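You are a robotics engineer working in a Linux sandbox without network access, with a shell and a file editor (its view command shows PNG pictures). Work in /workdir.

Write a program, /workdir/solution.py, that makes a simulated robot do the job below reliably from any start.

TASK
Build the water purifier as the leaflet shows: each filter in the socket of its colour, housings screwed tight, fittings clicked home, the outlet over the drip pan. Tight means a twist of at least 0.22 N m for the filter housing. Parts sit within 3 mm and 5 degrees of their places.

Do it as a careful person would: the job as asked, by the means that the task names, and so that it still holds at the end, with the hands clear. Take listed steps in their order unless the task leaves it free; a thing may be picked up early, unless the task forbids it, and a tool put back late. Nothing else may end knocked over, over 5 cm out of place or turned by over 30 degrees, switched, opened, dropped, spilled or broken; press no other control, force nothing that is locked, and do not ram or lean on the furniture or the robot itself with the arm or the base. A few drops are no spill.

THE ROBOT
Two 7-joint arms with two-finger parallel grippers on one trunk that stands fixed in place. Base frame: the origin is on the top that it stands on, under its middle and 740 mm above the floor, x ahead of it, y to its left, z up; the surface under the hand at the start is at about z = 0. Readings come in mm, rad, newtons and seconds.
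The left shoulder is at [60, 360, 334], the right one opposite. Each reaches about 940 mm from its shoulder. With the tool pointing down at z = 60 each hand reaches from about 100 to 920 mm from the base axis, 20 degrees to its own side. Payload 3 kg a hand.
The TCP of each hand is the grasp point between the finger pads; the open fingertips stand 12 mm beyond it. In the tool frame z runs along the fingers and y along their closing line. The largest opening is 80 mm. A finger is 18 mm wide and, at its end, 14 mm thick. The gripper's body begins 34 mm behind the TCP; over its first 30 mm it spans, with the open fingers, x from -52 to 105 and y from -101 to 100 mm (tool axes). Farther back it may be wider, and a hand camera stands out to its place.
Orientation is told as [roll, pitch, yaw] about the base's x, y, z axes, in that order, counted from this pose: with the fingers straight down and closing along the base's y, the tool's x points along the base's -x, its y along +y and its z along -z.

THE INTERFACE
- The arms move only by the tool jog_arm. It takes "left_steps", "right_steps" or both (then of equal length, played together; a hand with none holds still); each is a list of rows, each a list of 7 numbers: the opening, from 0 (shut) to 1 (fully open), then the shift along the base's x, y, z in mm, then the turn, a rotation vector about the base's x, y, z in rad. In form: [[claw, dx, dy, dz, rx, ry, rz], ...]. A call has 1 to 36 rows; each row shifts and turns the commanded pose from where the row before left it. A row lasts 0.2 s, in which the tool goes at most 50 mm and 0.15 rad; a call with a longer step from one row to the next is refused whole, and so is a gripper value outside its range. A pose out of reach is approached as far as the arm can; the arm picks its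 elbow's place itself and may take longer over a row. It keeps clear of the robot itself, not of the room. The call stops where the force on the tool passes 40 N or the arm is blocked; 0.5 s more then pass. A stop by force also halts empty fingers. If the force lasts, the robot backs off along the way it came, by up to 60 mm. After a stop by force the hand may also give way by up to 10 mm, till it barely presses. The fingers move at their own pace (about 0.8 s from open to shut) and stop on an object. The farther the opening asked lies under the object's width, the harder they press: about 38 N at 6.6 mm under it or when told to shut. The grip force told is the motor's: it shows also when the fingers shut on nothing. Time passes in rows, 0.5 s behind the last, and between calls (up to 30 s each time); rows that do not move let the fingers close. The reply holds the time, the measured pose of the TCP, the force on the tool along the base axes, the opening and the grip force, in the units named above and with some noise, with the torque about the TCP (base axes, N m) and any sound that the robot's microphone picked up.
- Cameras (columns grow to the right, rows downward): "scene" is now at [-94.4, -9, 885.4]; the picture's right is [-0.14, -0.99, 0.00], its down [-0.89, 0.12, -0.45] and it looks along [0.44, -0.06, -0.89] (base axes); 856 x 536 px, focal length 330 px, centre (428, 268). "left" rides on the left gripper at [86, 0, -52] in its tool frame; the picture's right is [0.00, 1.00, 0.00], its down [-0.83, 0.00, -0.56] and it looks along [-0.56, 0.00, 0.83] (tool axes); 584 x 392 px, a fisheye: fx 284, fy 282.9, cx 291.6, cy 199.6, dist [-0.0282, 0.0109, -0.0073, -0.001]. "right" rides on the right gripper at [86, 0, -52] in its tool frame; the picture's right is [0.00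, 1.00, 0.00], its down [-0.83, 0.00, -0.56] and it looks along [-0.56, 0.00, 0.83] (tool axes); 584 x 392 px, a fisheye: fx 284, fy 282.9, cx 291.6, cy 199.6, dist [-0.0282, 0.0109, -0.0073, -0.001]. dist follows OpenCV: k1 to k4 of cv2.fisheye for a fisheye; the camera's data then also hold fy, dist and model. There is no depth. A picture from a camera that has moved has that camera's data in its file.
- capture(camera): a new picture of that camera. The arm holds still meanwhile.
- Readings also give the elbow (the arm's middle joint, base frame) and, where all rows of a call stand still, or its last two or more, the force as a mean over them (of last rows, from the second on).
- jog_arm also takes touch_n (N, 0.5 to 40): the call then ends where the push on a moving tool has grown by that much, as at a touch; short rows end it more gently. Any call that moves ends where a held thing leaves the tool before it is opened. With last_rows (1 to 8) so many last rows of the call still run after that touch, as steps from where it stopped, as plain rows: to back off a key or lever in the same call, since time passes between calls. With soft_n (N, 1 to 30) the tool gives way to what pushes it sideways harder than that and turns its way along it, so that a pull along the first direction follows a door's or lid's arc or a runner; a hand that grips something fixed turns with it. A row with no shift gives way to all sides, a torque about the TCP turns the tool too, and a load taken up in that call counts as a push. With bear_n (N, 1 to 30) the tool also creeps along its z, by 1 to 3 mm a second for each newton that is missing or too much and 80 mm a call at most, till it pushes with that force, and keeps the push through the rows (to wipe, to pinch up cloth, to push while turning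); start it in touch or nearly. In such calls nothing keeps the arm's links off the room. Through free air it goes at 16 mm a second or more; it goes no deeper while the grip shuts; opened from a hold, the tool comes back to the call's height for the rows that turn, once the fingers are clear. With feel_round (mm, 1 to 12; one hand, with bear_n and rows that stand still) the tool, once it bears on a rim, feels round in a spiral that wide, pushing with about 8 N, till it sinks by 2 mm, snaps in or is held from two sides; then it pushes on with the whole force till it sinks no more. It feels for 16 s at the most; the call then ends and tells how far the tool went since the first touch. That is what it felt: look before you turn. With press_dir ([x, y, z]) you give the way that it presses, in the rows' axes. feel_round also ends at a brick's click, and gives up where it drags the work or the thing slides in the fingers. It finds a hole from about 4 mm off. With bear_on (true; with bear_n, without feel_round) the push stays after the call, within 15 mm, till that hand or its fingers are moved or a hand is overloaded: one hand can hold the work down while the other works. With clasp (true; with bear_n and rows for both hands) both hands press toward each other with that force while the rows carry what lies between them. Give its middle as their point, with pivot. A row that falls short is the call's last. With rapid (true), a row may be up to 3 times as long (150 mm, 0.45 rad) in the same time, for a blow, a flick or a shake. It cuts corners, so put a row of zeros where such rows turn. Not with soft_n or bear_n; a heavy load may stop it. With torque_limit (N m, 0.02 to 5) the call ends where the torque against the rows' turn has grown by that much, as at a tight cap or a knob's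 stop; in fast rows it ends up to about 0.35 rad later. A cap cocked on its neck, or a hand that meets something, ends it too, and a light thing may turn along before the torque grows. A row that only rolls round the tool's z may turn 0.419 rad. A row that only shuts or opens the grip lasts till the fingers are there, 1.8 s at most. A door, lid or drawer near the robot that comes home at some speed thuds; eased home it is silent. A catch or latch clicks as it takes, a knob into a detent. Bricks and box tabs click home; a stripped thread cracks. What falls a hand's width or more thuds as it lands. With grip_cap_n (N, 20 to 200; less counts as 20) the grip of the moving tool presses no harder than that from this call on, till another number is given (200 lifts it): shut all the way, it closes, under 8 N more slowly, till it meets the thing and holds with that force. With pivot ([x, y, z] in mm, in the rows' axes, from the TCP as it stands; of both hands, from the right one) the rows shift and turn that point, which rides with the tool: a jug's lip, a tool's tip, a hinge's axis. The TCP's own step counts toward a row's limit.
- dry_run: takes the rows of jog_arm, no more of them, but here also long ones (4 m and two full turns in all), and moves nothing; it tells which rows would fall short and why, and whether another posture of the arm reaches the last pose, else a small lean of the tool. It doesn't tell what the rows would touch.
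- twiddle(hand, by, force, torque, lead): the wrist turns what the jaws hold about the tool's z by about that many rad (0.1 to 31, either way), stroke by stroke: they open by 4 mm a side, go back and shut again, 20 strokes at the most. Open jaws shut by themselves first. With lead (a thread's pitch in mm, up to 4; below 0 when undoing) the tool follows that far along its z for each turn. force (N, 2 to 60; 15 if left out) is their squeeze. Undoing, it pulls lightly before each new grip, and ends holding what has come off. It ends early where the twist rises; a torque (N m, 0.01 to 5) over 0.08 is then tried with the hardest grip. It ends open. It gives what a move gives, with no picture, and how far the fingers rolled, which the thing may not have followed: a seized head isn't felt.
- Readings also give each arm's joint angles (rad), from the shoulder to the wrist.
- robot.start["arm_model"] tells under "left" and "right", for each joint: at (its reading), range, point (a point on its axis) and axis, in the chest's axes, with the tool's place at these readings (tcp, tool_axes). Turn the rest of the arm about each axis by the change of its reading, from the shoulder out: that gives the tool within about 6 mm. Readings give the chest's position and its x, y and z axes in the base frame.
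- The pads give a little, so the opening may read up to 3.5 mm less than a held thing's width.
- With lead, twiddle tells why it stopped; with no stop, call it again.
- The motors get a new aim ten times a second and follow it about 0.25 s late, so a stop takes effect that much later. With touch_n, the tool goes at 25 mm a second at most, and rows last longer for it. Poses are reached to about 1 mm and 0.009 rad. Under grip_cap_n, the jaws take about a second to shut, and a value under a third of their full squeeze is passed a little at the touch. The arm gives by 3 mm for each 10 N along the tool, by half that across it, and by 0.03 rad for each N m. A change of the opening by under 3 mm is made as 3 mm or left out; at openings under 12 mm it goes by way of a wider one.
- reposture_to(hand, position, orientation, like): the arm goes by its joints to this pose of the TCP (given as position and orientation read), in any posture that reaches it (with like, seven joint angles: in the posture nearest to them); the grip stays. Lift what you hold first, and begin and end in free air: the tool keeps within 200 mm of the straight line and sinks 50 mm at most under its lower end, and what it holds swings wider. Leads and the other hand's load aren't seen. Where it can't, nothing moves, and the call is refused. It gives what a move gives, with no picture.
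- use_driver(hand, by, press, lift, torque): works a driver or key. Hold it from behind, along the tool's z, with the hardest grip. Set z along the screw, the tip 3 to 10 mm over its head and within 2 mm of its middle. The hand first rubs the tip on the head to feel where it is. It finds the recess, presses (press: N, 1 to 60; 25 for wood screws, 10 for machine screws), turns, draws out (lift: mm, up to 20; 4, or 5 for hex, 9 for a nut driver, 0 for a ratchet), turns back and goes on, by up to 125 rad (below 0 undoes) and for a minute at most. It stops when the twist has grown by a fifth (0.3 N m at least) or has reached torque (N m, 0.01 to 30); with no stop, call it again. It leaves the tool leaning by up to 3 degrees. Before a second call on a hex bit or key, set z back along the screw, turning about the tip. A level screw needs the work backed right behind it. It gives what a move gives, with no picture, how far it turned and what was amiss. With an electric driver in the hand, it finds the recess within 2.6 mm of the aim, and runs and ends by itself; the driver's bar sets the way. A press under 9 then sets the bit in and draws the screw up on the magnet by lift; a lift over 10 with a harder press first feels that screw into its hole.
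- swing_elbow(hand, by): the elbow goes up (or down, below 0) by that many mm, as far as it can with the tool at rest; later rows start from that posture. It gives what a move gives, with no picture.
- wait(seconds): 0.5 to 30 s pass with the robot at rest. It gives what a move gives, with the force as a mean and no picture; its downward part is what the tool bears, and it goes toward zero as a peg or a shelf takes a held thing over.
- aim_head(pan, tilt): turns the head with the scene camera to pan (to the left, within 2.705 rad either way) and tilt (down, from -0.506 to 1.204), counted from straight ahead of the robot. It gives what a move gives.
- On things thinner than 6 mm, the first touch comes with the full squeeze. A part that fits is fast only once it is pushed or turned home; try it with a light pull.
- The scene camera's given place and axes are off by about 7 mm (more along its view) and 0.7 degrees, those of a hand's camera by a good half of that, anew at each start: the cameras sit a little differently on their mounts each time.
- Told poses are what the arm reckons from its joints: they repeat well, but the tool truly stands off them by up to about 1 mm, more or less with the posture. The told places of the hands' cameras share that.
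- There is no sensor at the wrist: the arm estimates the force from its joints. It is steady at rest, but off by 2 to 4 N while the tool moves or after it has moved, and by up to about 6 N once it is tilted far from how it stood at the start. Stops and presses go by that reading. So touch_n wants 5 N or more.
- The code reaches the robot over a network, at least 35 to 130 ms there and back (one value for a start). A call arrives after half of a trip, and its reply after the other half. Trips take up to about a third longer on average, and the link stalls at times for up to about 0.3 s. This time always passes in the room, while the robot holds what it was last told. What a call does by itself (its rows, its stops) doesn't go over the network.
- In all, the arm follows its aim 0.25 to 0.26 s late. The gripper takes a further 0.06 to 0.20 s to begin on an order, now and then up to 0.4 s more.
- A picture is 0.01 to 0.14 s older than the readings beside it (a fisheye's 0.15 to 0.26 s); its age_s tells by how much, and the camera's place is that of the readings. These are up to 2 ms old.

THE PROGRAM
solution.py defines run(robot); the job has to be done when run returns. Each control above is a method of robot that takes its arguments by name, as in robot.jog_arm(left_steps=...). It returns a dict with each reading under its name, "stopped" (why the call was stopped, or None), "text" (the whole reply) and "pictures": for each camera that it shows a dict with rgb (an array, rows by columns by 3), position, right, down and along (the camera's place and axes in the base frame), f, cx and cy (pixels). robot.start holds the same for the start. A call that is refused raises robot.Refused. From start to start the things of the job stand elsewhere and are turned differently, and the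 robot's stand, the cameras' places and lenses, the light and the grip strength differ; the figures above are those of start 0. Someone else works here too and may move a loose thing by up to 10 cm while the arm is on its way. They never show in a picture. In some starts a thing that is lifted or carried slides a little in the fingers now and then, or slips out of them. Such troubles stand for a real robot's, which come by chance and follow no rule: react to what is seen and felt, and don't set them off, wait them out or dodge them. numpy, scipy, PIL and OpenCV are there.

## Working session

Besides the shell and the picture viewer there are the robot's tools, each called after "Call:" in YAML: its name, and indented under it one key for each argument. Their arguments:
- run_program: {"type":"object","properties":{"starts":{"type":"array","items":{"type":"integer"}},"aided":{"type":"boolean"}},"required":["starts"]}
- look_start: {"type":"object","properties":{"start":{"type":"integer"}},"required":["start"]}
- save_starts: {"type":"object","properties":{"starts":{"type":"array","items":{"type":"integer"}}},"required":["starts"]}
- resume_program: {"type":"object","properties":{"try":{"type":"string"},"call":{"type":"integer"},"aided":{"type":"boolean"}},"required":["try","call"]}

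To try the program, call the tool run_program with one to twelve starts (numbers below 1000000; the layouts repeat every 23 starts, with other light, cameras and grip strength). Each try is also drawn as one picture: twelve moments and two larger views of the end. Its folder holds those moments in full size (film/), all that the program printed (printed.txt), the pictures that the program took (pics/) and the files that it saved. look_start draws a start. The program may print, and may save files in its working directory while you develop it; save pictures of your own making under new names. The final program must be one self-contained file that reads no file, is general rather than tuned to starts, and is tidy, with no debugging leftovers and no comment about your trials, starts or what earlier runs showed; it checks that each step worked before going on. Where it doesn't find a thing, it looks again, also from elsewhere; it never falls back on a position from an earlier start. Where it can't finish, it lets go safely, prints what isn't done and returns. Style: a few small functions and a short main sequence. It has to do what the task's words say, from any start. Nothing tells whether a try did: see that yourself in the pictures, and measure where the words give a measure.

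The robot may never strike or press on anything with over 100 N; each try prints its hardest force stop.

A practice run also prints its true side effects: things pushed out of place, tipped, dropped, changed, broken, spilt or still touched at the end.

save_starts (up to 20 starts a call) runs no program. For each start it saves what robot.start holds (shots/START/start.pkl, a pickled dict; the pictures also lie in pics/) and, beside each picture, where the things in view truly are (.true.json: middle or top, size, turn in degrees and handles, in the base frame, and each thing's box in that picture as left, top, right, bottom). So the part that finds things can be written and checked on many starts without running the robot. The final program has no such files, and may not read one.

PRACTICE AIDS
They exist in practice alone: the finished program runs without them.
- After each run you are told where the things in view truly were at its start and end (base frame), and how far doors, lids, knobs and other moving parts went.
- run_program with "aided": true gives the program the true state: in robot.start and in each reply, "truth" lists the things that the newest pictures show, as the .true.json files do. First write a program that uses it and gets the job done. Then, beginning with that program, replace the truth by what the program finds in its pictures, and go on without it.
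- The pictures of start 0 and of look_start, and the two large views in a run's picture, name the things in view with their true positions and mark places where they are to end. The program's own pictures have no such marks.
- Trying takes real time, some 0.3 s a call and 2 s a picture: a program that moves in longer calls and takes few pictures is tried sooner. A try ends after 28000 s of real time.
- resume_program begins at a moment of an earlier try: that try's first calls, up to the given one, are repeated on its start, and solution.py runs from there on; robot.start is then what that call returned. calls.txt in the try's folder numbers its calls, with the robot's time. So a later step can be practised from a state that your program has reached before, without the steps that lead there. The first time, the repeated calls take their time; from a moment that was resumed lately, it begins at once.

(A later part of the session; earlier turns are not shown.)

```bash
cd /workdir && cat src/20_arm.py src/30_kit.py src/35_view.py
```

```text
# ---------------------------------------------------------------- the arms' build

LIMITS = np.array([[-2.862, -1.727, -2.862, .105, -2.862, -.575, -3.647],
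                   [2.862, 1.727, 2.862, 3.036, 2.862, 3.124, 2.076]])
SHOULDER, UPPER_ARM, FOREARM, HAND = np.array([(60, -360, 334), (82.5, 0, 316), (-82.5, 0, 384), (-88, 0, 207)])
MIRROR = {'right': np.eye(4), 'left': np.diag([1., -1, 1, 1])}
DOWN = np.diag([-1., 1, -1, 1])
EASY = np.array([0, 0, 0, 2., 0, 1.1, 0])
PARKED = np.array([0, -.9, 0, 2.1, 0, 1.3, 0])
LINK_BALLS = [np.array(balls, float) for balls in (
    [(0, 0, -160, 66), (0, 0, -90, 66), (0, 62, 0, 68), (0, -62, 0, 68)],
    [(0, 0, 70, 68), (0, 0, 150, 64)],
    [(0, 0, 215, 62), (45, 0, 275, 66), (82.5, 52, 316, 62), (82.5, -52, 316, 62)],
    [(-50, 0, 50, 66), (-82.5, 0, 105, 60)],
    [(0, 0, -230, 58), (0, 35, -175, 50), (0, 75, -125, 38), (0, 88, -70, 40), (0, 80, 0, 54), (0, 30, 0, 54)],
    [(0, 0, 0, 52), (-45, 0, 0, 52), (-88, 0, -38, 48), (-88, 0, 20, 48), (-88, 0, 70, 48)])]


def link_frames(side, q):
    """The frames of the six links and of the tool, for one posture or a stack of them."""
    R = list(itertools.accumulate((rot(2 - i % 2, q[..., i]) for i in range(7)), np.matmul))
    elbow = SHOULDER + R[2] @ UPPER_ARM
    wrist = elbow + R[3] @ FOREARM
    origins = [SHOULDER, SHOULDER, SHOULDER, elbow, wrist, wrist, wrist + R[5] @ HAND]
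    frames = [MIRROR[side] @ frame(p, axes) for p, axes in zip(origins, R)]
    return frames[:6], frames[6] @ MIRROR[side]


def postures(side, tools, steps=48):
    """All postures for a stack of tool poses, found by stepping the last joint, and the pose that each is for."""
    tools = MIRROR[side] @ tools @ MIRROR[side]
    index = np.repeat(np.arange(len(tools)), steps)
    q7 = np.tile(np.linspace(*LIMITS[:, 6], steps), len(tools))
    R6 = tools[index, :3, :3] @ rot(2, -q7)
    v = np.einsum('nji,nj->ni', R6, SHOULDER - tools[index, :3, 3]) + HAND
    a, b = norm(UPPER_ARM), norm(FOREARM)
    with np.errstate(invalid='ignore'):
        q4 = np.arccos(((v ** 2).sum(1) - a * a - b * b) / (2 * a * b))
        q4 += np.arctan2(UPPER_ARM[0], UPPER_ARM[2]) - np.arctan2(FOREARM[0], FOREARM[2])
        u = -FOREARM - rot(1, -q4) @ UPPER_ARM
        spread = np.arccos(u[:, 2] / np.hypot(v[:, 0], v[:, 2]))
    found = []
    for bend in (spread, -spread):
        q6 = (np.arctan2(-v[:, 0], v[:, 2]) + bend + 1.8) % (2 * np.pi) - 1.8
        k = np.flatnonzero((q6 > LIMITS[0, 5]) & (q6 < LIMITS[1, 5]))
        w = np.einsum('nij,nj->ni', rot(1, q6[k]), v[k])
        q5 = np.angle(u[k, 0] * (w[:, 0] - 1j * w[:, 1]))
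        R = R6[k] @ rot(1, -q6[k]) @ rot(2, -q5) @ rot(1, -q4[k])
        for s in (1, -1):
            q1, q3 = np.arctan2(s * R[:, 1, 2], s * R[:, 0, 2]), np.arctan2(s * R[:, 2, 1], -s * R[:, 2, 0])
            found.append(np.c_[q1, s * np.arccos(R[:, 2, 2].clip(-1, 1)), q3, q4[k], q5, q6[k], q7[k], index[k]])
    found = np.vstack(found)
    found = found[leeway(found[:, :7]) > .08]
    return found[:, :7], found[:, 7].astype(int)


def leeway(q):
    return np.minimum(q - LIMITS[0], LIMITS[1] - q).min(-1)


def strain(q):
    """How awkward postures are: far from the easy one, near a joint's end or nearly stretched out."""
    return ((q - EASY) ** 2 @ [.1, .1, .25, .05, .15, .1, .05] + 30 * np.maximum(0, .35 - leeway(q)) ** 2
            + 20 * np.maximum(0, .9 - q[..., 3]) ** 2)


def hand_balls(opening):
    """Balls (x, y, z, radius) that fill the hand, in the tool frame."""
    grid, y = itertools.product, opening / 2
    fingers = [(x, side * (y + out), z, r) for side in (-1, 1) for xs, outs, z, r in (
        ((-7, 7), (2, 12), 10, 2), ((0,), (7,), 0, 9), ((0,), (10,), -14, 12), ((0,), (13,), -28, 13))
        for x, out in grid(xs, outs)]
    body = [*grid((-10, 10), np.linspace(-91, 91, 13), [-44], [10]), *grid([0], np.linspace(-80, 80, 7), [-62], [23]),
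            *grid([0], np.linspace(-76, 76, 5), [-86], [28]), (0, 0, -122, 46), *grid([0], (-62, 62), [-128], [30])]
    plug = [*grid([-48], (-13, 13), (-49, -77), [4]), (-36, 0, -63, 18)]
    camera = [(x, s, z, 3) for (x, z), s in grid(((102, -62), (92, -49), (78, -59), (88, -73)), (-10, 10))]
    return np.array(fingers + body + plug + camera + [(90, 0, -61, 14), (64, 0, -74, 12), (42, 0, -80, 12)], float)


def carry(T, balls):
    centres = apply(T, balls[:, :3])
    return np.concatenate([centres, np.broadcast_to(balls[:, 3:], centres.shape[:-1] + (1,))], -1)


def arm_balls(side, q, in_hand):
    """The balls of the links, from the shoulder out, and of the hand with its load."""
    links, tool = link_frames(side, q)
    return [carry(T, balls) for T, balls in zip(links, LINK_BALLS)] + [carry(tool, in_hand)]


def ball_gap(a, b):
    a, b = a[..., None, :], b[..., None, :, :]
    return (norm(a[..., :3] - b[..., :3], axis=-1) - a[..., 3] - b[..., 3]).min((-1, -2))


def follow(side, q, tools):
    """The postures nearest to q that reach the tool poses, and whether they do."""
    goal = MIRROR[side] @ tools @ MIRROR[side]
    for _ in range(8):
        links, tool = link_frames('right', q)
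        axes = np.stack([T[..., :3, 2 - i % 2] for i, T in enumerate(links + [tool])], -2)
        levers = np.stack([(tool - T)[..., :3, 3] for T in links + [tool]], -2)
        J = np.concatenate([np.cross(axes, levers) / 300, axes], -1)
        miss = np.concatenate([(goal - tool)[..., :3, 3] / 300, rotvec(goal @ inv(tool))], -1)
        yielding = J * np.clip(np.minimum(q - LIMITS[0], LIMITS[1] - q) / .4, .02, 1)[..., None] ** 2
        step = yielding @ np.linalg.solve(np.swapaxes(J, -1, -2) @ yielding + 1e-5 * np.eye(6), miss[..., None])
        q = q + step[..., 0] / np.maximum(1, 2 * np.abs(step).max(-2))
    return q, (norm(miss, axis=-1) < 1e-3) & (leeway(q) > .05)


# ---------------------------------------------------------------- the kit

WOOD, WHITE, DARK, BLUE, GREEN, BEIGE, CLEAR, STEEL = range(8)
TOP = 40
RIM = 62
SOCKETS = {'sediment': (-135, BEIGE), 'carbon': (-45, DARK), 'membrane': (45, BLUE), 'mineral': (135, GREEN)}
SEATS = [shift(x, 52, TOP) for x, _ in SOCKETS.values()]
JUMPER_SEATS = [shift(x, -8, TOP) for x in (-90, 0, 90)]
GAUGE_SEAT, KNOB_SEAT, OUTLET_SEAT, PAN_SEAT = (shift(x, y, TOP) for x, y in
                                                ((-140, -58), (-60, -58), (45, -58), (125, -61)))
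HALF_TURN = turn(2, [0, np.pi])
ALL_ROUND = turn(2, np.arange(24) * np.pi / 12)
QUARTER = np.pi / 2


def base_shape():
    pegs = [seat @ shift(x) for seat in JUMPER_SEATS for x in (-20, 20)] + [GAUGE_SEAT, KNOB_SEAT, OUTLET_SEAT]
    tray = [((36.3, -31.1, 0), (39.1, 31.1, 5)), ((14, 28.3, 0), (36.3, 31.1, 5)), ((-36.3, 28.3, 0), (-14, 31.1, 5))]
    return ([box(WHITE, (-189.4, -99.4, 2), (189.4, 99.4, TOP - 2), step=8)]
            + [lathe(colour, [(23.1, 0), (23.1, RIM - TOP)], seat, 18.5) for seat, (_, colour) in zip(SEATS, SOCKETS.values())]
            + [lathe(STEEL, [(4.5, 0), (4.5, 8.5)], peg) for peg in pegs]
            + [box(WHITE, low, high, PAN_SEAT @ T, 4) for low, high in tray for T in HALF_TURN])


def tip_depth(tilt):
    """How far the fingers' lowest corner lies under the TCP of a tilted hand."""
    return 12 * np.cos(tilt) + 9 * abs(np.sin(tilt))


def grasp(spin, tilt, height, back=0., aside=0.):
    """A tool pose in a part's frame; with a positive tilt the hand leans so that its camera rises."""
    return turn(2, spin) @ shift(back * np.sign(tilt), aside, height) @ turn(1, tilt) @ DOWN


def low_grasps(spin, tips, tilts, asides=(0,)):
    """Grasps from above whose fingertips stay at the given height."""
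    return [grasp(spin, t, tips + tip_depth(t), aside=aside) for t in np.radians(tilts) for aside in asides]


def side_grasps(height, axis_height, tilts, spins=(QUARTER, -QUARTER)):
    """Grasps of a part that may lie on its side, drawn back so that the fingertips then clear the table."""
    return [grasp(spin, t, height, max(0, 2 + tip_depth(QUARTER - abs(t)) - axis_height))
            for t in np.radians(tilts) for spin in spins]


class Kind:
    """A sort of part: its shape, its width in the jaws, its turns that look alike, its grasps and its ways to lie."""

    def __init__(self, name, shape, width, alike, grasps, rests=(np.eye(4),), play=14, leans=(0,)):
        self.name, self.shape, self.width, self.alike, self.rests = name, shape, width, alike, rests
        self.leans = turn(0, leans)
        self.opening = min(80, width + play)
        hand = hand_balls(self.opening)
        self.grasps = np.array([G for G in grasps if (distance(shape, inv(G), hand[:, :3]) > hand[:, 3] + 1).all()])
        points = np.vstack([solid.edges[:, :3] for solid in shape])
        self.middle = (points.min(0) + points.max(0)) / 2
        points = points[np.unique(np.round(points / 14), axis=0, return_index=True)[1]]
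        self.balls = np.c_[points, np.full(len(points), 3.)]


def outlet_shape():
    bends = [(0, 25), (0, 115), (3.5, 123.5), (12, 127), (72, 127), (77.7, 124.7), (80, 119), (80, 110)]
    return ([lathe(WHITE, [(19, 0), (20, 1), (20, 12), (19, 13)]), lathe(WHITE, [(10, 13), (10, 22), (7, 25)])]
            + [rod(STEEL, (x, 0, z), (u, 0, w), 3.8) for (x, z), (u, w) in zip(bends, bends[1:])])


BASE = base_shape()
LEAFLET = [box(WHITE, (-210, 0, 4), (210, 3, 301), turn(0, -.52), 8), box(WHITE, (-205, 15, 0), (205, 150, 21), step=40)]
GASKET = Kind('gasket', [lathe(DARK, [(27.5, 0), (28.5, 1), (28.5, 7), (27.5, 8)], bore=24)], 4.8, ALL_ROUND,
              low_grasps(0, 3.5, (0, -15, 15, 30), (-25.8, 25.8)), play=15)
FILTERS = [Kind(name + ' filter', [lathe(WHITE, [(18, 0), (18, 15)]), lathe(colour, [(17, 15), (17, 94.3), (15.3, 96)])],
                34, ALL_ROUND, [grasp(0, t, 82) for t in np.radians((0, -20, 20, -40, 40, 60))])
           for name, (_, colour) in SOCKETS.items()]
HOUSING = Kind('housing', [lathe(CLEAR, [(26.6, 0), (26.6, 80)]), lathe(WHITE, [(28.7, 80), (28.7, 98.5), (26.2, 101)])],
               57, ALL_ROUND, [grasp(0, t, 90) for t in np.radians((0, -20, 20, -30, -40, -50, -60, -90, 45, 60, 90))],
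               [shift(z=26.6) @ turn(0, QUARTER - .025), np.eye(4)])
JUMPER = Kind('jumper', [lathe(WHITE, [(9.5, 0), (9.5, 11.2), (8.5, 11.5), (8.5, 26.3), (5.3, 30)], shift(x), step=1.7)
                         for x in (-20, 20)] + [rod(BLUE, (-11, 0, 20.4), (11, 0, 20.4), 5)], 57, HALF_TURN,
              [grasp(QUARTER, t, 23) for t in np.radians((0, -12, 12, -24))]
              + side_grasps(21.5, 9.5, (-40, -45, -55, -70, -90, 55, 60, 75, 90), [QUARTER]),
              [shift(z=9.5) @ turn(0, QUARTER + .03), np.eye(4)], leans=(0, -.22, .22))
KNOB = Kind('knob', [lathe(BLUE, [(16, 0), (16, 17.5), (13.5, 20)])], 32, ALL_ROUND, low_grasps(0, 5, (0, -20, 20, 35)))
GAUGE = Kind('gauge', [lathe(WOOD, [(11, 0), (11, 14)]), lathe(WOOD, [(20, 14), (20, 25)]), lathe(WHITE, [(19.7, 25), (19.7, 26)])],
             40, ALL_ROUND, low_grasps(0, 10, (0, -20, 20, 35)))
PAN = Kind('drip pan', [box(STEEL, (-35.5, -27.5, 0), (35.5, 27.5, 2.8))]
           + [box(STEEL, low, (35.5, 27.5, 18), T) for low in ((-35.5, 24.7, 0), (32.7, -27.5, 0)) for T in HALF_TURN],
           71, HALF_TURN, low_grasps(QUARTER, 7, (0, -15, 15, 30)))
GRID = Kind('drip grid', [box(BLUE, (-31, 20, 0), (31, 23, 20), T) for T in HALF_TURN]
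            + [box(BLUE, (x - 1.7, -20, 16), (x + 1.7, 20, 20)) for x in np.linspace(-29.3, 29.3, 8)],
            62, HALF_TURN, low_grasps(QUARTER, 13, (0, -15, 15, 30)))
OUTLET = Kind('outlet', outlet_shape(), 7.6, HALF_TURN[:1],
              [G for z in (55, 95) for G in side_grasps(z, 19.8 - .139 * z, (-42, -55, -70, -90, 55, 70, 90))]
              + [grasp(spin, t, 124) for spin in (0, np.pi) for t in np.radians((0, -20, 20))],
              [shift(z=19.8) @ turn(0, 1.71), shift(z=19.8) @ turn(0, -1.71), np.eye(4)], play=20)
KIT = [GASKET] * 4 + FILTERS + [HOUSING] * 4 + [JUMPER] * 3 + [KNOB, GAUGE, PAN, GRID, OUTLET]
PLAINEST_FIRST = FILTERS + [GRID, KNOB, HOUSING, JUMPER, OUTLET, GAUGE, PAN, GASKET]


# ---------------------------------------------------------------- pictures

EYE = frame((86, 0, -52), rot(1, -.5991) @ rot(2, QUARTER))
WOOD_RGB = np.array([90, 61, 39.])


def sample(image, uv, how=cv2.INTER_LINEAR):
    return cv2.remap(image, uv.astype(np.float32), None, how)


def ramp(value, low, high):
    return np.clip((value - low) / (high - low), 0, 1)


def likeness(rgb):
    """How much pixels look like each of the kit's colours, from 0 to 1."""
    r, light, b = np.moveaxis(np.log(np.maximum(rgb, 0) + 6), -1, 0)
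    red, blue = r - light - .04, b - light + .07
    plain = ramp(np.hypot(red, blue), .24, .08)
    pale = plain * ramp(light, 3.95, 4.3)
    beige = ramp(-blue - red, .02, .07) * ramp(np.abs(red - .03), .16, .08) * ramp(light, 4, 4.4)
    return np.stack([ramp(red, .06, .17) * ramp(light, 3.3, 3.7), pale * (.6 + .4 * ramp(light, 4.6, 4.85)),
                     np.maximum(plain * ramp(light, 4.3, 4), ramp(light, 4, 3.5) * ramp(red, -.2, -.1)),
                     ramp(blue - red, .1, .5), ramp(-red - blue, .2, .6) * ramp(red, 0, -.15), beige,
                     np.maximum(pale * (1 - .4 * ramp(light, 4.65, 4.9)), .5 * ramp(np.hypot(red, blue), .42, .3) * ramp(light, 3.7, 4)),
                     ramp(np.hypot(red, blue), .3, .12)], -1)


class Camera:
    """What is learnt about a camera: how it sits on its mount and how it renders colour."""

    def __init__(self):
        self.mount, self.woods = np.eye(4), []

    def move(self, T):
        self.mount = self.mount @ T

    def gain(self, rgb):
        r, g, b = np.moveaxis(rgb, -1, 0)
        wood = rgb[(r > 1.25 * g) & (g > 1.15 * b) & (r > 35)]
        if len(self.woods) < 5 and len(wood) > 8000:
            self.woods.append(np.median(wood, 0))
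        return WOOD_RGB / np.mean(self.woods or [WOOD_RGB], 0)


class View:
    """A picture with its lens, its place and the pixels that the robot itself hides."""

    def __init__(self, picture, camera, robot_balls):
        self.lens, self.camera = picture, camera
        rgb = picture['rgb'].astype(np.float32)
        self.rgb = (rgb * camera.gain(rgb)).astype(np.float32)
        axes = np.array([picture[k] for k in ('right', 'down', 'along')]).T
        self.told = frame(picture['position'], Rotation.from_matrix(axes).as_matrix())
        self.open = np.zeros(rgb.shape[:2], np.uint8)
        self.open[3:-3, 3:-3] = 1
        if 'dist' in picture:
            self.open &= cv2.circle(0 * self.open, (round(picture['cx']), round(picture['cy'])), 280, 1, -1)
        rim = np.c_[np.cos(np.arange(16) * np.pi / 8), np.sin(np.arange(16) * np.pi / 8)]
        for ball in carry(inv(self.pose), robot_balls):
            centre, radius = ball[:3], 1.15 * ball[3] + 2
            if norm(centre) > max(45, radius) and centre[2] > -radius:
                across = np.linalg.svd(centre[None])[2][1:]
                outline = self.pixels(centre * np.sqrt(1 - (radius / norm(centre)) ** 2) + radius * rim @ across)
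                cv2.fillPoly(self.open, [outline.clip(-5000, 5000).astype(np.int32)], 0)

    @property
    def pose(self):
        return self.told @ self.camera.mount

    def move(self, T):
        self.told = self.told @ T

    def pixels(self, p):
        """Where points in the camera's frame show."""
        lens = self.lens
        r = np.hypot(p[..., 0], p[..., 1]) + 1e-9
        t = np.arctan2(r, p[..., 2])
        bent = t * np.polyval([*lens['dist'][::-1], 1], np.minimum(t * t, 2)) if 'dist' in lens else np.tan(t.clip(0, 1.5))
        return p[..., :2] * (bent / r)[..., None] * (lens['f'], lens.get('fy', lens['f'])) + (lens['cx'], lens['cy'])

    def project(self, points):
        return self.pixels(apply(inv(self.pose), points))

    def cover(self, things, rim=5):
        """The pixels that the things take up, and a rim round them."""
        mask = np.zeros_like(self.open)
        for thing in things:
            for solid in thing.shape:
                outline = self.project(apply(thing.pose, solid.edges[:, :3])).astype(np.int32)
                cv2.fillConvexPoly(mask, cv2.convexHull(outline), 1)
        return cv2.dilate(mask, np.ones((rim, rim), np.uint8))


def viewpoints(target, distance, slants):
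    """Tool poses from which a hand's camera has the target in the clear part of its picture."""
    eye = shift(z=distance) @ turn(1, -.15) @ frame(R=[[0, 1, 0], [1, 0, 0], [0, 0, -1]])
    return (frame(target) @ ALL_ROUND[:, None] @ turn(1, slants) @ eye @ inv(EYE)).reshape(-1, 4, 4)
```

```bash
cd /workdir && cat src/40_plan.py src/50_robot.py src/80_choose.py src/85_handle.py
```

```text
# ---------------------------------------------------------------- planning

HOVER = 90
SWEEP = np.array([650, 650, 450, 550, 280, 280, 130])


class Thing:
    """A shape at a pose; doubt is the gap, in mm, that an arm keeps from it at the least."""

    def __init__(self, shape, pose, doubt, kind=None):
        self.shape, self.pose, self.doubt, self.kind = shape, pose, doubt, kind
        self.seat = None

    @property
    def middle(self):
        return self.pose[:3, 3] + (self.pose[:3, :3] @ self.kind.middle if self.kind else 0)


class Clutter:
    """Things and balls to keep clear of."""

    def __init__(self, things, balls=(), reach=4):
        blocks = [(thing.pose @ solid.at, solid.half, solid.profile is not None, 0, thing.doubt)
                  for thing in things for solid in thing.shape]
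        blocks += [(frame(ball[:3]), np.zeros(3), False, ball[3], 15) for ball in balls]
        poses, self.half, self.turned, self.radius, self.doubt = map(np.array, zip(*blocks))
        self.inverse, self.centre = inv(poses)[:, :3], poses[:, :3, 3]
        self.reach = norm(self.half, axis=1) + self.radius + reach * self.doubt

    def room(self, balls):
        """The gap round each ball, counted in doubts, up to four."""
        flat = balls.reshape(-1, 4)
        i, j = np.nonzero(cdist(flat[:, :3], self.centre) - flat[:, 3:] < self.reach)
        p = np.einsum('nij,nj->ni', self.inverse[j], np.c_[flat[i, :3], np.ones(len(i))])
        turned = self.turned[j]
        p[turned, 0], p[turned, 1] = np.hypot(p[turned, 0], p[turned, 1]), 0
        d = np.abs(p) - self.half[j]
        gap = norm(np.maximum(d, 0), axis=1) + np.minimum(d.max(1), 0) - self.radius[j] - flat[i, 3]
        room = np.full(len(flat), 4.)
        np.minimum.at(room, i, gap / self.doubt[j])
        return room.reshape(balls.shape[:-1])


def arm_room(side, clutter, q, in_hand):
    """The least room that postures leave to the clutter and to the arm itself."""
    balls = arm_balls(side, q, in_hand)
    coarse = balls[6][..., ::2, :] if len(in_hand) > 1 else balls[6]
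    shoulder = ball_gap(np.concatenate(balls[4:6] + [coarse], -2), np.concatenate(balls[:2], -2))
    forearm = ball_gap(coarse, np.concatenate(balls[2:4] + [balls[4][..., :3, :]], -2))
    return np.minimum(clutter.room(np.concatenate(balls[1:], -2)).min(-1), np.minimum(shoulder - 25, forearm) / 6)


def rate(side, clutter, tools, hand, hover=HOVER):
    """For each tool pose, the cost and the posture of the best way to come down on it; inf where there is none."""
    costs, best = np.full(len(tools), np.inf), np.zeros((len(tools), 7))
    room = clutter.room(carry(tools, hand))
    k = np.flatnonzero(room.min(1) > 1)
    for lift in (.2, .5, 1):
        room[k] = np.minimum(room[k], clutter.room(carry(shift(z=lift * hover) @ tools[k], hand)))
        k = k[room[k].min(1) > 1]
    q, index = postures(side, tools[k])
    index = k[index]
    order = np.lexsort((strain(q), index))
    rank = np.arange(len(order)) - np.searchsorted(index[order], index[order])
    order = order[np.isin(rank, (0, 2, 5, 9, 14, 20, 28))]
    if len(order):
        q, index = q[order], index[order]
        above, reached = follow(side, q, shift(z=hover) @ tools[index])
        links = np.minimum(arm_room(side, clutter, q, hand[::9] - (0, 0, 0, 8)), arm_room(side, clutter, above, hand))
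        cost = (np.maximum(strain(q), strain(above)) + 2 * ((above - q) ** 2).sum(1) + .3 * (4 - links) ** 2
                + .5 * (4 - np.sort(room[index], 1)[:, :12].mean(1)) ** 2)
        cost[~reached | (links < 1)] = np.inf
        order = np.argsort(-cost)
        costs[index[order]], best[index[order]] = cost[order], q[order]
    return costs, best


def route(side, clutter, start, goal, in_hand):
    """Postures that lead from start to goal with room to spare, found by growing a tree from either end."""
    random = np.random.default_rng()
    for spare in (18, 8, 0):
        balls = in_hand + (0, 0, 0, spare)
        ends = arm_room(side, clutter, np.array([start, goal]), balls)

        def clear(a, b):
            q = np.linspace(a, b, int(norm((b - a) * SWEEP) / 14) + 2)
            away = norm((q[:, None] - [start, goal]) * SWEEP, axis=-1)
            wanted = np.minimum(2, (ends - .1 + np.maximum(0, away - 25) / 20).min(1))
            return all((arm_room(side, clutter, q[k::4], balls) > wanted[k::4]).all() for k in range(min(4, len(q))))

        if clear(start, goal):
            return [goal]
        trees = [[start]], [[goal]]
        for attempt in range(250):
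            near = start + random.random() * (goal - start) + random.normal(0, .25 + attempt / 200, 7)
            via = np.clip(near + random.random() * .4 * (PARKED - near), LIMITS[0] + .1, LIMITS[1] - .1)
            if arm_room(side, clutter, via, balls) < 2:
                continue
            joined = []
            for tree in trees:
                branch = min(tree, key=lambda path: norm((path[-1] - via) * SWEEP))
                if clear(branch[-1], via):
                    tree.append(branch + [via])
                    joined.append(tree[-1])
            if len(joined) == 2:
                path, short = joined[0] + joined[1][-2::-1], [start]
                while len(path) > 1:
                    path = path[next((k for k in range(len(path) - 1, 1, -1) if clear(path[0], path[k])), 1):]
                    short.append(path[0])
                return short[1:]
    raise Trouble(f'no free way for the {side} arm')


# ---------------------------------------------------------------- the robot

class Arm:
    def __init__(self, cell, side):
        self.cell, self.side = cell, side
        self.opening = min(80., float(self.read('finger_gap')))
        self.load = self.held = None

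    def read(self, name):
        return np.array(self.cell.reading[f'{self.side}_{name}'], float)

    @property
    def joints(self):
        return self.read('joint angles')

    @property
    def tool(self):
        return frame(self.read('position'), Rotation.from_euler('xyz', self.read('orientation')).as_matrix()) @ DOWN

    def in_hand(self):
        hand = hand_balls(self.read('finger_gap'))
        return np.vstack([hand, carry(self.held, self.load.kind.balls)]) if self.load else hand

    def clutter(self, *but, now=False):
        """All but these things, and the other arm where it is now or else where it parks."""
        other = next(arm for arm in self.cell.arms if arm is not self)
        balls = np.vstack(arm_balls(other.side, other.joints if now else PARKED, np.array([(0, 0, -65, 115.)])))
        return Clutter([thing for thing in self.cell.bounds + self.cell.things() if thing not in but], balls)

    def play(self, rows, **options):
        """Plays rows of shift and turn; tells why they were stopped, if they were."""
        rows = [[self.opening / 80, *map(float, row)] for row in rows]
        return self.cell.call('jog_arm', **{self.side + '_steps': rows}, **options)['stopped']

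    def jog(self, goal, step=20., **options):
        """Goes straight to a tool pose close by."""
        way = np.r_[(goal - self.tool)[:3, 3], rotvec(goal @ inv(self.tool))]
        count = min(36, int(max(norm(way[:3]) / step, norm(way[3:]) / .1)) + 1)
        return self.play([way / count] * count, **options)

    def grip(self, opening, **options):
        self.opening = float(opening)
        self.play([np.zeros(6)], **options)
        return float(self.read('finger_gap'))

    def swing(self, q, depth=0):
        """Goes straight by the joints to a posture, in pieces that the robot accepts."""
        start = self.joints
        path = link_frames(self.side, np.linspace(start, q, 9))[1]
        sag = min(path[0, 2, 3], path[-1, 2, 3]) - path[:, 2, 3].min()
        bulge = norm(path[:, :3, 3] - np.linspace(path[0, :3, 3], path[-1, :3, 3], 9), axis=1).max()
        if sag < 25 and bulge < 100:
            try:
                stopped = self.cell.call('reposture_to', hand=self.side, position=path[-1, :3, 3].tolist(), like=q.tolist(),
                                         orientation=Rotation.from_matrix((path[-1] @ DOWN)[:3, :3]).as_euler('xyz').tolist())['stopped']
            except self.cell.robot.Refused as why:
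                log('refused', depth, why, start, q)
            else:
                if stopped or np.abs(self.joints - q).max() > .25:
                    raise Trouble(f'the {self.side} arm did not get there: {stopped} {self.joints - q}')
                return
        if depth < 4:
            self.swing((start + q) / 2, depth + 1)
            self.swing(q, depth + 1)
        elif self.jog(path[-1], touch_n=15):
            raise Trouble(f'the {self.side} arm is hindered')

    def travel(self, q):
        if np.abs(q - self.joints).max() > .01:
            for via in route(self.side, self.clutter(now=True), self.joints, q, self.in_hand()):
                self.swing(via)

    def reach(self, goal):
        """Goes through free air to a tool pose close by, keeping its posture."""
        q, reached = follow(self.side, self.joints, goal)
        if not reached:
            raise Trouble(f'out of the {self.side} arm\'s reach')
        self.swing(q)


class Cell:
    """The robot and what is known of the things round it."""

    def __init__(self, robot):
        self.robot, self.reading = robot, robot.start
        self.arms = [Arm(self, side) for side in MIRROR]
        self.cameras = {name: Camera() for name in (*MIRROR, 'scene')}
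        self.bounds = [Thing([box(WOOD, (-1500, -1500, -50), (1500, 1500, 0), step=5000)], np.eye(4), 1.5),
                       Thing([box(DARK, (-190, -110, 800), (-50, 110, 1000), step=5000)], np.eye(4), 10),
                       *(Thing([lathe(WHITE, [(103, 0), (103, 200)])], shift(60, y), 2) for y in (-360, 360))]
        self.fixtures, self.parts, self.base = robot_fixtures(), [], None

    def call(self, name, **arguments):
        self.reading = getattr(self.robot, name)(**arguments)
        return self.reading

    def look(self, name):
        self.call('wait', seconds=.5)
        balls = np.vstack([np.vstack(arm_balls(arm.side, arm.joints, hand_balls(arm.read('finger_gap'))))
                           for arm in self.arms])
        reply = self.robot.capture(camera=name)
        dump(self, name, reply, balls)
        return View(reply['pictures'][name], self.cameras[name], balls)

    def make_way(self, arm):
        for other in self.arms:
            if other is not arm:
                other.travel(PARKED)

    def things(self):
        loads = [arm.load for arm in self.arms]
        return [thing for thing in self.fixtures + [self.base] + self.parts if thing and thing.pose is not None and thing not in loads]


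def robot_fixtures():
    """The arms' feet and the post that bears the head."""
    foot = [lathe(WHITE, [(74, 0), (74, 60)]), lathe(WHITE, [(64, 60), (64, 150)]),
            box(WHITE, (-155, -95, 0), (-20, 95, 100), step=50)]
    post = [lathe(DARK, [(52, 0), (52, 45)]), box(DARK, (-40, -30, 45), (85, 30, 95), step=50),
            *(rod(DARK, (-.1 * z, 0, z), (-.1 * z - 15, 0, z + 150), 30) for z in range(0, 900, 150))]
    return [Thing(post, np.eye(4), 6), *(Thing(foot, shift(60, y), 5) for y in (-360, 360))]


# ---------------------------------------------------------------- choosing grasps

DETOUR = 9


class Holds:
    """For each arm and grasp, the cheapest of several poses at which to hold a part, with its cost and posture."""

    def __init__(self, cell, part, poses, hover=HOVER):
        kind, self.hover = part.kind, hover
        tools = (poses[:, None] @ kind.grasps).reshape(-1, 4, 4)
        rated = [rate(arm.side, arm.clutter(part), tools, hand_balls(kind.opening), hover) for arm in cell.arms]
        costs = np.reshape([costs for costs, _ in rated], (2, len(poses), -1))
        q = np.reshape([q for _, q in rated], (2, len(poses), -1, 7))
        self.costs, self.poses = costs.min(1), poses[costs.argmin(1)]
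        self.q = np.take_along_axis(q, costs.argmin(1)[:, None, :, None], 1)[:, 0]


def free_spots(cell, part, count=4):
    """Places on the table with much room round them."""
    spots = np.array([*itertools.product(range(200, 521, 20), range(-440, 441, 20), [15.])])
    room = np.min([distance(thing.shape, thing.pose, spots) for thing in cell.things() if thing is not part], 0)
    merit = np.where(room > 60, np.minimum(room, 150) - norm(spots[:, :2] - (380, 0), axis=1) / 8, -np.inf)
    found = []
    while len(found) < count and np.isfinite(merit.max()):
        found.append(spots[merit.argmax()] * (1, 1, 0))
        merit[norm(spots - found[-1], axis=1) < 170] = -np.inf
    return found


def stopovers(cell, part):
    """Where a part can be set down for a new grasp: the holds for setting it down and for taking it up again."""
    kind, clutter, found = part.kind, cell.arms[0].clutter(part), []
    for spot, rest in itertools.product(free_spots(cell, part), kind.rests if kind is JUMPER else [np.eye(4)]):
        upright = rest[2, 2] > .9
        for yaw in ALL_ROUND[:24 // len(kind.alike) if upright else 24:3]:
            poses = frame(spot) @ yaw @ rest @ kind.alike
            if clutter.room(carry(shift(z=12) @ poses[0], kind.balls)).min() > 3:
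                up = down = Holds(cell, part, poses)
                if upright and len(kind.leans) > 1:
                    down = Holds(cell, part, (poses[:, None] @ kind.leans).reshape(-1, 4, 4))
                found.append((down, up))
    return found


def choose(cell, parts, seats, hover):
    """The part to take, the arm and grasp for it, and the holds at its start and at its seat or at a stopover."""
    kind = parts[0].kind
    home = Holds(cell, parts[0], seats, hover)
    onward = home.costs + 3 * (1 + kind.grasps[:, 2, 2])
    starts = [Holds(cell, part, part.pose @ kind.alike) for part in parts]
    k = np.argmin([min((start.costs + onward).min(), start.costs.min() + 2 * DETOUR) for start in starts])
    goals, ways = [home], onward[None]
    if (starts[k].costs + onward).min() > starts[k].costs.min() + onward.min() + DETOUR or np.isinf(starts[k].costs + onward).all():
        stops = stopovers(cell, parts[k])
        goals += [down for down, _ in stops]
        for _ in range(2):
            ways = np.array([onward] + [down.costs + DETOUR + (up.costs + ways.min(0)).min() for down, up in stops])
    total = starts[k].costs + ways
    log('  plan', kind.name, 'direct %.1f best %.1f' % (total[0].min(), total.min()))
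    if np.isinf(total.min()):
        raise Trouble(f'no way to bring the {kind.name} to its place')
    goal, *hold = np.unravel_index(total.argmin(), total.shape)
    return parts[k], tuple(hold), starts[k], goals[goal], goal == 0


# ---------------------------------------------------------------- handling parts

IN_HAND = (4, .3, 4, .004, .1, .03)


def hover_over(arm, tool, q, height):
    arm.cell.make_way(arm)
    arm.travel(follow(arm.side, q, shift(z=height) @ tool)[0])


def take(arm, part, grasp, q):
    """Looks at a part from above, grips it and lifts it."""
    cell, kind = arm.cell, part.kind
    arm.grip(kind.opening)
    hover_over(arm, part.pose @ grasp, q, HOVER)
    before = part.pose
    support = settle(part, [cell.look(arm.side)], cell.things(), widths=(8, 6, 4, 3, 2, 1.5, 1))
    log('  take', kind.name, arm.side, 'support %.2f' % support, (part.pose - before)[:3, 3], off(cell, part))
    if support < .4:
        raise Trouble(f'the {kind.name} is not where it was')
    arm.reach(shift(z=35) @ part.pose @ grasp)
    if arm.jog(part.pose @ grasp, touch_n=8):
        raise Trouble(f'the hand met something on its way to the {kind.name}')
    gap = arm.grip(0, grip_cap_n=20 if kind is GASKET else 200)
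    log('  gap', gap, arm.read('finger_force'), p6(inv(part.pose @ grasp) @ arm.tool))
    if not kind.width - 4 < gap < kind.width + 2:
        raise Trouble(f'the fingers did not close on the {kind.name}')
    arm.load, arm.held = part, inv(arm.tool) @ part.pose
    arm.jog(shift(z=HOVER) @ arm.tool, step=25)


def watch_load(arm, view):
    """Measures how the load sits in the fingers."""
    part = arm.load
    part.pose = arm.tool @ arm.held
    before = arm.held
    support = settle(part, [view], [], IN_HAND, (10, 7, 5, 3, 2, 1.5, 1), arm.tool)
    change = inv(arm.tool) @ part.pose @ inv(before)
    log('  held support %.2f' % support, p6(change), 'fit', off(arm.cell, part), end=' ')
    part.pose = arm.tool @ arm.held
    log('pick', off(arm.cell, part))


def watch_base(cell, view, near, others):
    """The shift that brings the base's fittings round a point onto those in the picture."""
    close = [solid for solid in BASE[1:] if norm((cell.base.pose @ solid.at)[:3, 3] - near) < 125]
    base = Thing(close, cell.base.pose, 0)
    support = settle(base, [view], others, (1.5, 1.5, .5, .001, .001, .003), (4, 3, 2, 1.5, 1), frame(near))
    log('  base support %.2f' % support, apply(base.pose @ inv(cell.base.pose), near[None])[0] - near)
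    return base.pose @ inv(cell.base.pose)


def let_go(arm):
    part = arm.load
    part.pose = arm.tool @ arm.held
    arm.grip(part.kind.opening)
    arm.load = None
    arm.jog(arm.tool @ shift(z=-35))
    arm.jog(shift(z=40) @ arm.tool)
```

```bash
cd /workdir && cat src/60_fit.py src/70_survey.py
```

```text
# ---------------------------------------------------------------- fitting shapes to pictures

FLAT = (20, 20, .15, .001, .001, .3)


class Sight:
    """The edges of a thing that a picture should show, with nothing before them."""

    def __init__(self, view, thing, others=()):
        self.view, self.thing = view, thing
        edges = np.vstack([np.c_[solid.edges, np.full(len(solid.edges), solid.colour)] for solid in thing.shape
                           if solid.colour != WOOD])
        T = inv(view.pose) @ thing.pose
        ray = unit(inv(T)[:3, 3] - edges[:, :3])
        first, second = ((edges[:, k:k + 3] * ray).sum(1) > 0 for k in (6, 9))
        keep = np.flatnonzero((first != second) | (first & second & (edges[:, 12] > 0)))
        whole = len(keep)
        keep = keep[sample(view.open, view.pixels(apply(T, edges[None, keep, :3])), cv2.INTER_NEAREST)[0] > 0]
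        self.framed = len(keep) / whole
        keep = keep[::len(keep) // 900 + 1]
        path = edges[keep, None, :3] + ray[keep, None] * np.geomspace(.8, 110, 28)[:, None]
        clear = distance(thing.shape, np.eye(4), path).min(1, initial=1) > -.25
        if len(others) and len(keep):
            path = apply(thing.pose, edges[keep, None, :3] + ray[keep, None] * np.geomspace(3, 330, 30)[:, None])
            before = norm(path - view.pose[:3, 3], axis=-1)
            room = Clutter(others, reach=0).room(np.concatenate([path, 0 * path[..., :1]], -1))
            clear &= ((room > 0) | (before > np.minimum.accumulate(before, 1))).all(1)
        self.edges, self.outline = edges[keep[clear]], (first != second)[keep[clear]]
        self.inside = view.cover([thing], 1)
        self.support = self.seen = self.agreement = 0.

    def measure(self, width):
        """For each edge sample: how far off, in pixels, the picture has it, how surely, and how a shift moves it."""
        T, pixels = inv(self.view.pose) @ self.thing.pose, self.view.pixels
        p = apply(T, self.edges[:, :3])
        uv = pixels(p)
        slope = np.stack([pixels(p + .1 * axis) - uv for axis in np.eye(3)], -1) * 10
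        along, outward = (np.einsum('nij,nj->ni', slope, v @ T[:3, :3].T)
                          for v in (self.edges[:, 3:6], self.edges[:, 6:9] + self.edges[:, 9:12]))
        across = unit(along)[:, ::-1] * (1, -1)
        across *= np.where((across * outward).sum(1) < 0, -1, 1)[:, None]
        steps = np.arange(-2 * np.ceil(2.5 * width) - 7, 2 * np.ceil(2.5 * width) + 8) / 2
        lines = uv[:, None] + steps[:, None] * across[:, None]
        rgb = sum(sample(self.view.rgb, lines + k * unit(along)[:, None], cv2.INTER_CUBIC) for k in (-1, 0, 1)) / 3
        own = np.take_along_axis(likeness(rgb), self.edges[:, 13, None, None].astype(int), -1)[..., 0]
        inner, outer, steps = own[:, :-8], own[:, 8:], steps[4:-4]
        contrast = norm(rgb[:, 5:-3] - rgb[:, 3:-5], axis=-1)
        gate = np.where(self.outline[:, None], .05 + .3 * inner + ramp(inner - outer, 0, .5), .05 + .3 * np.maximum(inner, outer))
        peaks = np.zeros_like(contrast)
        peaks[:, 1:-1] = (contrast[:, 1:-1] >= contrast[:, :-2]) & (contrast[:, 1:-1] > contrast[:, 2:])
        strength = peaks * gate * contrast / (contrast + 12)
        i, k = np.arange(len(p)), (strength * np.exp(-.5 * (steps / width) ** 2)).argmax(1).clip(1, len(steps) - 2)
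        a, b, c = (contrast[i, k + j] for j in (-1, 0, 1))
        offsets = steps[k] + np.clip(.25 * (c - a) / np.maximum(2 * b - a - c, 1e-3), -.25, .25)
        length = np.minimum(1, norm(along, axis=1))
        middle = len(steps) // 2
        rim = length * self.outline * (sample(self.inside, (uv + 3 * across)[None], cv2.INTER_NEAREST)[0] == 0)
        self.seen = rim.sum()
        sharp = (np.abs(offsets) < 1) * ramp(b, 4, 12) * inner[:, middle]
        self.support = rim @ np.maximum(ramp((inner - outer)[:, middle], 0, .5), .7 * sharp) / (self.seen + 1e-9)
        self.agreement = (length * (np.abs(offsets) < 1) * ramp(b, 2, 8)).sum() / length.sum()
        return offsets, strength[i, k] * length, p, np.einsum('ni,nij->nj', across, slope)


def fit(sights, unknowns, widths):
    """Moves the unknowns till the edges lie on those in the pictures, searching ever more narrowly.

    An unknown is a thing, a camera or a view, with its six spreads and the frame they count in (for a thing)."""
    sights = [sight for sight in sights if len(sight.edges) > 8]
    prior = np.concatenate([spreads for _, spreads, _ in unknowns]) ** -2.
    total = np.zeros(len(prior))
    for width in widths if sights else ():
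        rows = []
        for sight in sights:
            offsets, weights, p, pull = sight.measure(width)
            J = np.zeros((len(p), len(unknowns), 6))
            for k, (unknown, _, F) in enumerate(unknowns):
                if unknown is sight.thing:
                    T = inv(F) @ sight.view.pose
                    J[:, k] = np.c_[pull @ T[:3, :3].T, np.cross(apply(T, p), pull @ T[:3, :3].T)]
                elif unknown in (sight.view, sight.view.camera):
                    J[:, k] = -np.c_[pull, np.cross(p, pull)]
            rows.append(np.c_[offsets, weights, J.reshape(len(p), -1)])
        rows, step = np.vstack(rows), np.zeros(len(prior))
        offsets, J = rows[:, 0], rows[:, 2:]
        for scale in (2, 1.2, .8, .6, .5, .5):
            weighted = J.T * rows[:, 1] / (1 + ((offsets - J @ step) / (scale * width)) ** 2) ** 2 / width ** 2
            step = np.linalg.solve(weighted @ J + np.diag(prior), weighted @ offsets - prior * total)
        total += step
        for (unknown, _, F), move in zip(unknowns, step.reshape(-1, 6)):
            if F is None:
                unknown.move(nudge(move))
            else:
                unknown.pose = F @ nudge(move) @ inv(F) @ unknown.pose


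def settle(thing, views, others, spreads=FLAT, widths=(5, 4, 3, 2, 1.5, 1, 1), about=None):
    """Fits a thing's pose to the pictures; tells what share of its outline they bear out."""
    others = [other for other in others if other is not thing]
    for stage in (widths[:-3], widths[-3:]):
        sights = [Sight(view, thing, others) for view in views]
        fit(sights, [(thing, spreads, frame(thing.middle) if about is None else about)], stage)
    seen = np.array([sight.seen for sight in sights])
    return seen @ [.75 * sight.support + .25 * sight.agreement for sight in sights] / (seen.sum() + 5)


# ---------------------------------------------------------------- finding things

class Chart:
    """What colours the pictures agree on, in layers over a part of the table."""

    def __init__(self, views, known, low, high, heights=(4, 11, 18, 25.5, 44, 68, 94), cell=4.):
        self.heights, self.cell = np.array(heights, float), cell
        grid = np.meshgrid(self.heights, *(np.arange(a - 25 * cell, b + 25 * cell, cell) for a, b in zip(low, high)), indexing='ij')
        self.points = np.stack(grid[1:] + grid[:1], -1).astype(np.float32)
        points = self.points.reshape(-1, self.points.shape[2], 3)
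        votes, total = np.zeros(points.shape[:2] + (8,), np.float32), np.zeros(points.shape[:2], np.float32)
        free = np.zeros_like(total)
        for view in views:
            p = apply(inv(view.pose).astype(np.float32), points)
            uv, colours = view.pixels(p), likeness(cv2.GaussianBlur(view.rgb, (0, 0), .6))
            usable = sample(view.open & ~view.cover(known), uv, cv2.INTER_NEAREST)
            seen = np.dstack([sample(np.ascontiguousarray(half), uv) for half in (colours[..., :4], colours[..., 4:])])
            weight = usable * (400 / norm(p, axis=-1).clip(300)) ** 4
            votes += seen * weight[..., None]
            total += weight
            free = np.maximum(free, usable * seen[..., WOOD])
        votes /= total[..., None] + .02
        votes[..., WOOD] = np.where(total < .02, .5, (votes[..., WOOD] + free) / 2)
        self.votes = votes.reshape(self.points.shape[:3] + (8,))
        inner = ((self.points[0, ..., :2] > low) & (self.points[0, ..., :2] < high)).all(-1)
        bare = np.minimum(self.votes[0, ..., WOOD], 1.1 - self.votes[-1, ..., WHITE])
        self.cells = np.flatnonzero(inner & (cv2.erode(bare, np.ones((round(60 / cell),) * 2)) < .6))

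    def probes(self, shape, pose, reach):
        """Points within a shape and round it, with the colours that they should have and their weights."""
        span = np.arange(-reach, reach, self.cell / 2)
        points = np.stack(np.meshgrid(span, span, np.r_[1.5, self.heights], indexing='ij'), -1)
        gaps = np.array([solid.distance(apply(inv(pose), points)) for solid in shape])
        gap, colour = gaps.min(0), np.array([solid.colour for solid in shape])[gaps.argmin(0)]
        around = (gap.min(2, keepdims=True) > self.cell) & (gap < 2.5 * self.cell) & (points[..., 2] > 2)
        groups = [(gap < .5) & (colour == c) & (points[..., 2] > 2) for c in np.unique(colour) if c != WOOD]
        groups = [(points[g], colour[g]) for g in groups if g.any()] + [(points[around], colour[around] * WOOD)]
        picks = [np.random.default_rng(0).permutation(len(c))[:70] for _, c in groups]
        shares = np.array([len(c) for _, c in groups[:-1]]) ** .3
        weights = np.concatenate([np.full(len(k), w / len(k)) for k, w in zip(picks, [*shares / shares.sum(), 1])])
        return *(np.concatenate([group[i][k] for group, k in zip(groups, picks)]) for i in (0, 1)), weights

    def matches(self, shape, pose, reach, yaws, count):
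        """The poses on the table that fit a shape best, with their scores; pose has it resting about the origin."""
        points, colours, weights = self.probes(shape, pose, reach)
        _, rows, columns, _ = self.votes.shape
        layers = np.abs(points[:, 2:] - self.heights).argmin(1) * rows * columns
        scores = []
        for yaw in yaws:
            steps = np.round(points @ rot(2, yaw)[:2].T / self.cell).astype(int) @ (columns, 1)
            scores.append(self.votes.take(self.cells[:, None] * 8 + (layers + steps) * 8 + colours, mode='clip') @ weights - 1)
        scores, places, found = np.array(scores), self.points[0].reshape(-1, 3)[self.cells] * (1, 1, 0), []
        while len(found) < count and scores.size and scores.max() > .1:
            i, k = np.unravel_index(scores.argmax(), scores.shape)
            found.append((scores[i, k], frame(places[k], rot(2, yaws[i])) @ pose))
            scores[np.ix_(np.cos(yaws - yaws[i]) > .5, norm(places - places[k], axis=1) < 25)] = 0
        return found


def candidates(chart, kind, rest, count):
    pose = shift(*-apply(rest, kind.middle[None])[0, :2]) @ rest
    turns = len(kind.alike) if rest[2, 2] > .9 else 1
    reach = norm(apply(pose, kind.balls[:, :3])[:, :2], axis=1).max()
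    return chart.matches(kind.shape, pose, reach + 12, np.arange(0, 2 * np.pi / turns, 7 / reach if turns < 3 else 7), count)


def overlaps(thing, others):
    balls = carry(thing.pose, thing.kind.balls) * (1, 1, 1, 0)
    return any(distance(other.shape, other.pose, balls[:, :3]).min() < -2 or other.kind and norm(other.middle - thing.middle) < 24
               for other in others if norm(other.middle - thing.middle) < 350)


def nearest_views(views, point, count):
    """The views that show a point best: from close by, well within the picture and not behind the robot."""
    def flaw(view):
        spots = point + 25 * np.r_[np.eye(3)[:2], -np.eye(3)[:2], np.zeros((1, 3))]
        shown = sample(view.open, view.project(spots)[None], cv2.INTER_NEAREST).mean()
        return norm(view.pose[:3, 3] - point) / (shown + .01)
    return sorted(views, key=flaw)[:count]


def recognise(views, known, lost, low, high):
    """Gives the lost parts the poses at which the pictures show such parts, where they do."""
    chart, known = Chart(views, known, low, high), list(known)
    for kind in PLAINEST_FIRST:
        wanted, offers = [part for part in lost if part.kind is kind], []
        for rest in kind.rests if wanted else ():
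            matches = [(score, Thing(kind.shape, pose, 0, kind)) for score, pose in candidates(chart, kind, rest, 16)]
            for score, guess in [match for match in matches if not overlaps(match[1], known)][:2 * len(wanted) + 2]:
                if sum(merit > score + .9 for merit, _, _ in offers) < len(wanted):
                    support = settle(guess, nearest_views(views, guess.middle, 3), known, widths=(3, 2, 2, 1.5, 1, 1))
                    offers.append((score + support, support, guess))
        for merit, support, guess in sorted(offers, key=lambda offer: -offer[0]):
            taken = wanted and support > .5 and not overlaps(guess, known)
            OFFERS.append((guess, merit - support, support, bool(taken)))
            if taken:
                known.append(wanted.pop())
                known[-1].pose = guess.pose


# ---------------------------------------------------------------- looking round

TABLE = np.array([850, 1400])


def find_table(view):
    """The middle of the table top, where a rectangle of its size covers the most wood."""
    x, y = np.meshgrid(np.arange(-250, 1000, 5.), np.arange(-1400, 1400, 5.), indexing='ij')
    uv = view.project(np.stack([x, y, 0 * x], -1))
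    r, g, b = np.moveaxis(sample(view.rgb, uv), -1, 0)
    votes = sample(view.open, uv, cv2.INTER_NEAREST) * (((r > 1.3 * g) & (g > 1.2 * b)) - .3)
    score = cv2.boxFilter(votes, -1, TABLE[::-1] // 5, borderType=cv2.BORDER_CONSTANT)
    best = score > score.max() - .002
    return np.array([x[best].mean(), y[best].mean(), 0])


def walls(middle):
    """Bounds behind the table and at both its ends."""
    x, y = TABLE / 2
    shape = [box(WHITE, low, high, step=5000) for low, high in (
        ((x + 20, -2000, -700), (x + 300, 2000, 1500)), ((-1500, y + 20, -700), (1500, y + 300, 1500)),
        ((-1500, -y - 400, -700), (1500, -y - 150, 1500)))]
    return Thing(shape, frame(middle), 15)


def look_from(cell, tools, sides=MIRROR):
    """Takes a hand to the easiest of these poses, the other one out of its way, and takes a picture."""
    choices = []
    for arm in cell.arms:
        if arm.side in sides:
            costs, q = rate(arm.side, arm.clutter(), tools, arm.in_hand(), hover=0)
            costs += .15 * ((q - arm.joints) ** 2).sum(1)
            choices.append((costs.min(), q[costs.argmin()], arm))
    cost, q, arm = min(choices, key=lambda choice: choice[0])
    if np.isfinite(cost):
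        cell.make_way(arm)
        arm.travel(q)
        return cell.look(arm.side)


def survey(cell, middle):
    """Pictures of the whole table from above."""
    views = []
    for k, y in enumerate(np.linspace(-560, 560, 5) + middle[1]):
        for x in np.array([-190, 130])[::(-1) ** k] + middle[0]:
            views.append(look_from(cell, viewpoints((x, y, 0), 440, [0, .2, -.2]), ['left' if y > 0 else 'right']))
    return [view for view in views if view]


def find_base(cell, views):
    chart = Chart(views, cell.fixtures, cell.middle[:2] - TABLE / 2, cell.middle[:2] + TABLE / 2, (20, 38, 56), 8.)
    matches = chart.matches(BASE, np.eye(4), 215, np.arange(0, 2 * np.pi, .05), 1)
    if not matches or matches[0][0] < .45:
        raise Trouble('the purifier base is not to be seen')
    return Thing(BASE, matches[0][1], 1.5)


def calibrate(cell, views):
    """Fits the base's pose and the hand cameras' seats on their mounts to pictures of the base."""
    base = cell.base
    for widths, slack in (((7, 6, 5, 4, 3), .01), ((3, 2, 2, 1.5), .1), ((1.5, 1, 1), .1)):
        unknowns = [(base, (20, 20, .1, .0005, .0005, .1), frame(base.middle))]
        unknowns += [(cell.cameras[side], (4, 4, 6, .008, .008, .008), None) for side in MIRROR]
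        unknowns += [(view, np.repeat([slack, slack / 1000], 3), None) for view in views]
        fit([Sight(view, base, cell.fixtures) for view in views], unknowns, widths)


def circle_base(cell):
    """Pictures of the base from several sides, with either hand."""
    views = []
    for arm in sorted(cell.arms, key=lambda arm: -norm(arm.joints - PARKED)):
        for k, spins in enumerate(np.array([[8, 7, 6, 5], [2, 3, 1, 4], [22, 21, 23, 20], [16, 17, 18, 19]])):
            tools = viewpoints(cell.base.middle + (0, 0, TOP), (270, 230)[k % 2], (0, .25, .5))
            views.append(look_from(cell, tools.reshape(24, -1, 4, 4)[spins].reshape(-1, 4, 4), [arm.side]))
    return [view for view in views if view]


def find_leaflet(cell, views):
    chart = Chart(views, cell.things(), cell.middle[:2] + (0, -400), cell.middle[:2] + (380, 400), (6, 20), 10.)
    matches = chart.matches(LEAFLET, np.eye(4), 250, np.arange(-.5, .5, .03) - QUARTER, 6)
    guesses = [Thing(LEAFLET, pose, 6) for _, pose in matches]
    support = [settle(guess, nearest_views(views, guess.middle, 4), cell.things(), widths=(10, 8, 6, 4, 3, 2, 1.5))
               for guess in guesses]
    log('leaflet', np.round(support, 2))
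    if max(support, default=0) < .4:
        raise Trouble('the leaflet is not to be seen')
    return guesses[np.argmax(support)]


def look_round(cell):
    for arm in cell.arms:
        x, y, z = arm.tool[:3, 3]
        arm.jog(shift(min(0, 560 - x), 0, max(0, 450 - z)) @ arm.tool, step=40)
    unknown = Thing([box(WOOD, (-100, -1200, 0), (900, 1200, 110), step=5000),
                     box(WOOD, (560, -1200, 0), (900, 1200, 290), step=5000)], np.eye(4), 10)
    cell.bounds.append(unknown)
    for arm in cell.arms:
        arm.travel(PARKED)
    cell.call('aim_head', pan=0, tilt=1.15)
    cell.middle = find_table(cell.look('scene'))
    log('table', cell.middle)
    cell.bounds.append(walls(cell.middle))
    views = survey(cell, cell.middle)
    cell.base = find_base(cell, views)
    close = circle_base(cell)
    calibrate(cell, close + nearest_views(views, cell.base.middle, 6))
    log('base', p6(cell.base.pose), [p6(cell.cameras[side].mount) for side in MIRROR])
    views += close
    cell.fixtures.append(find_leaflet(cell, views))
    cell.parts = [Thing(kind.shape, None, 3, kind) for kind in KIT]
    recognise(views, cell.things(), cell.parts, cell.middle[:2] - TABLE / 2 + 20, cell.middle[:2] + TABLE / 2 - 20)
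    cell.bounds.remove(unknown)
```

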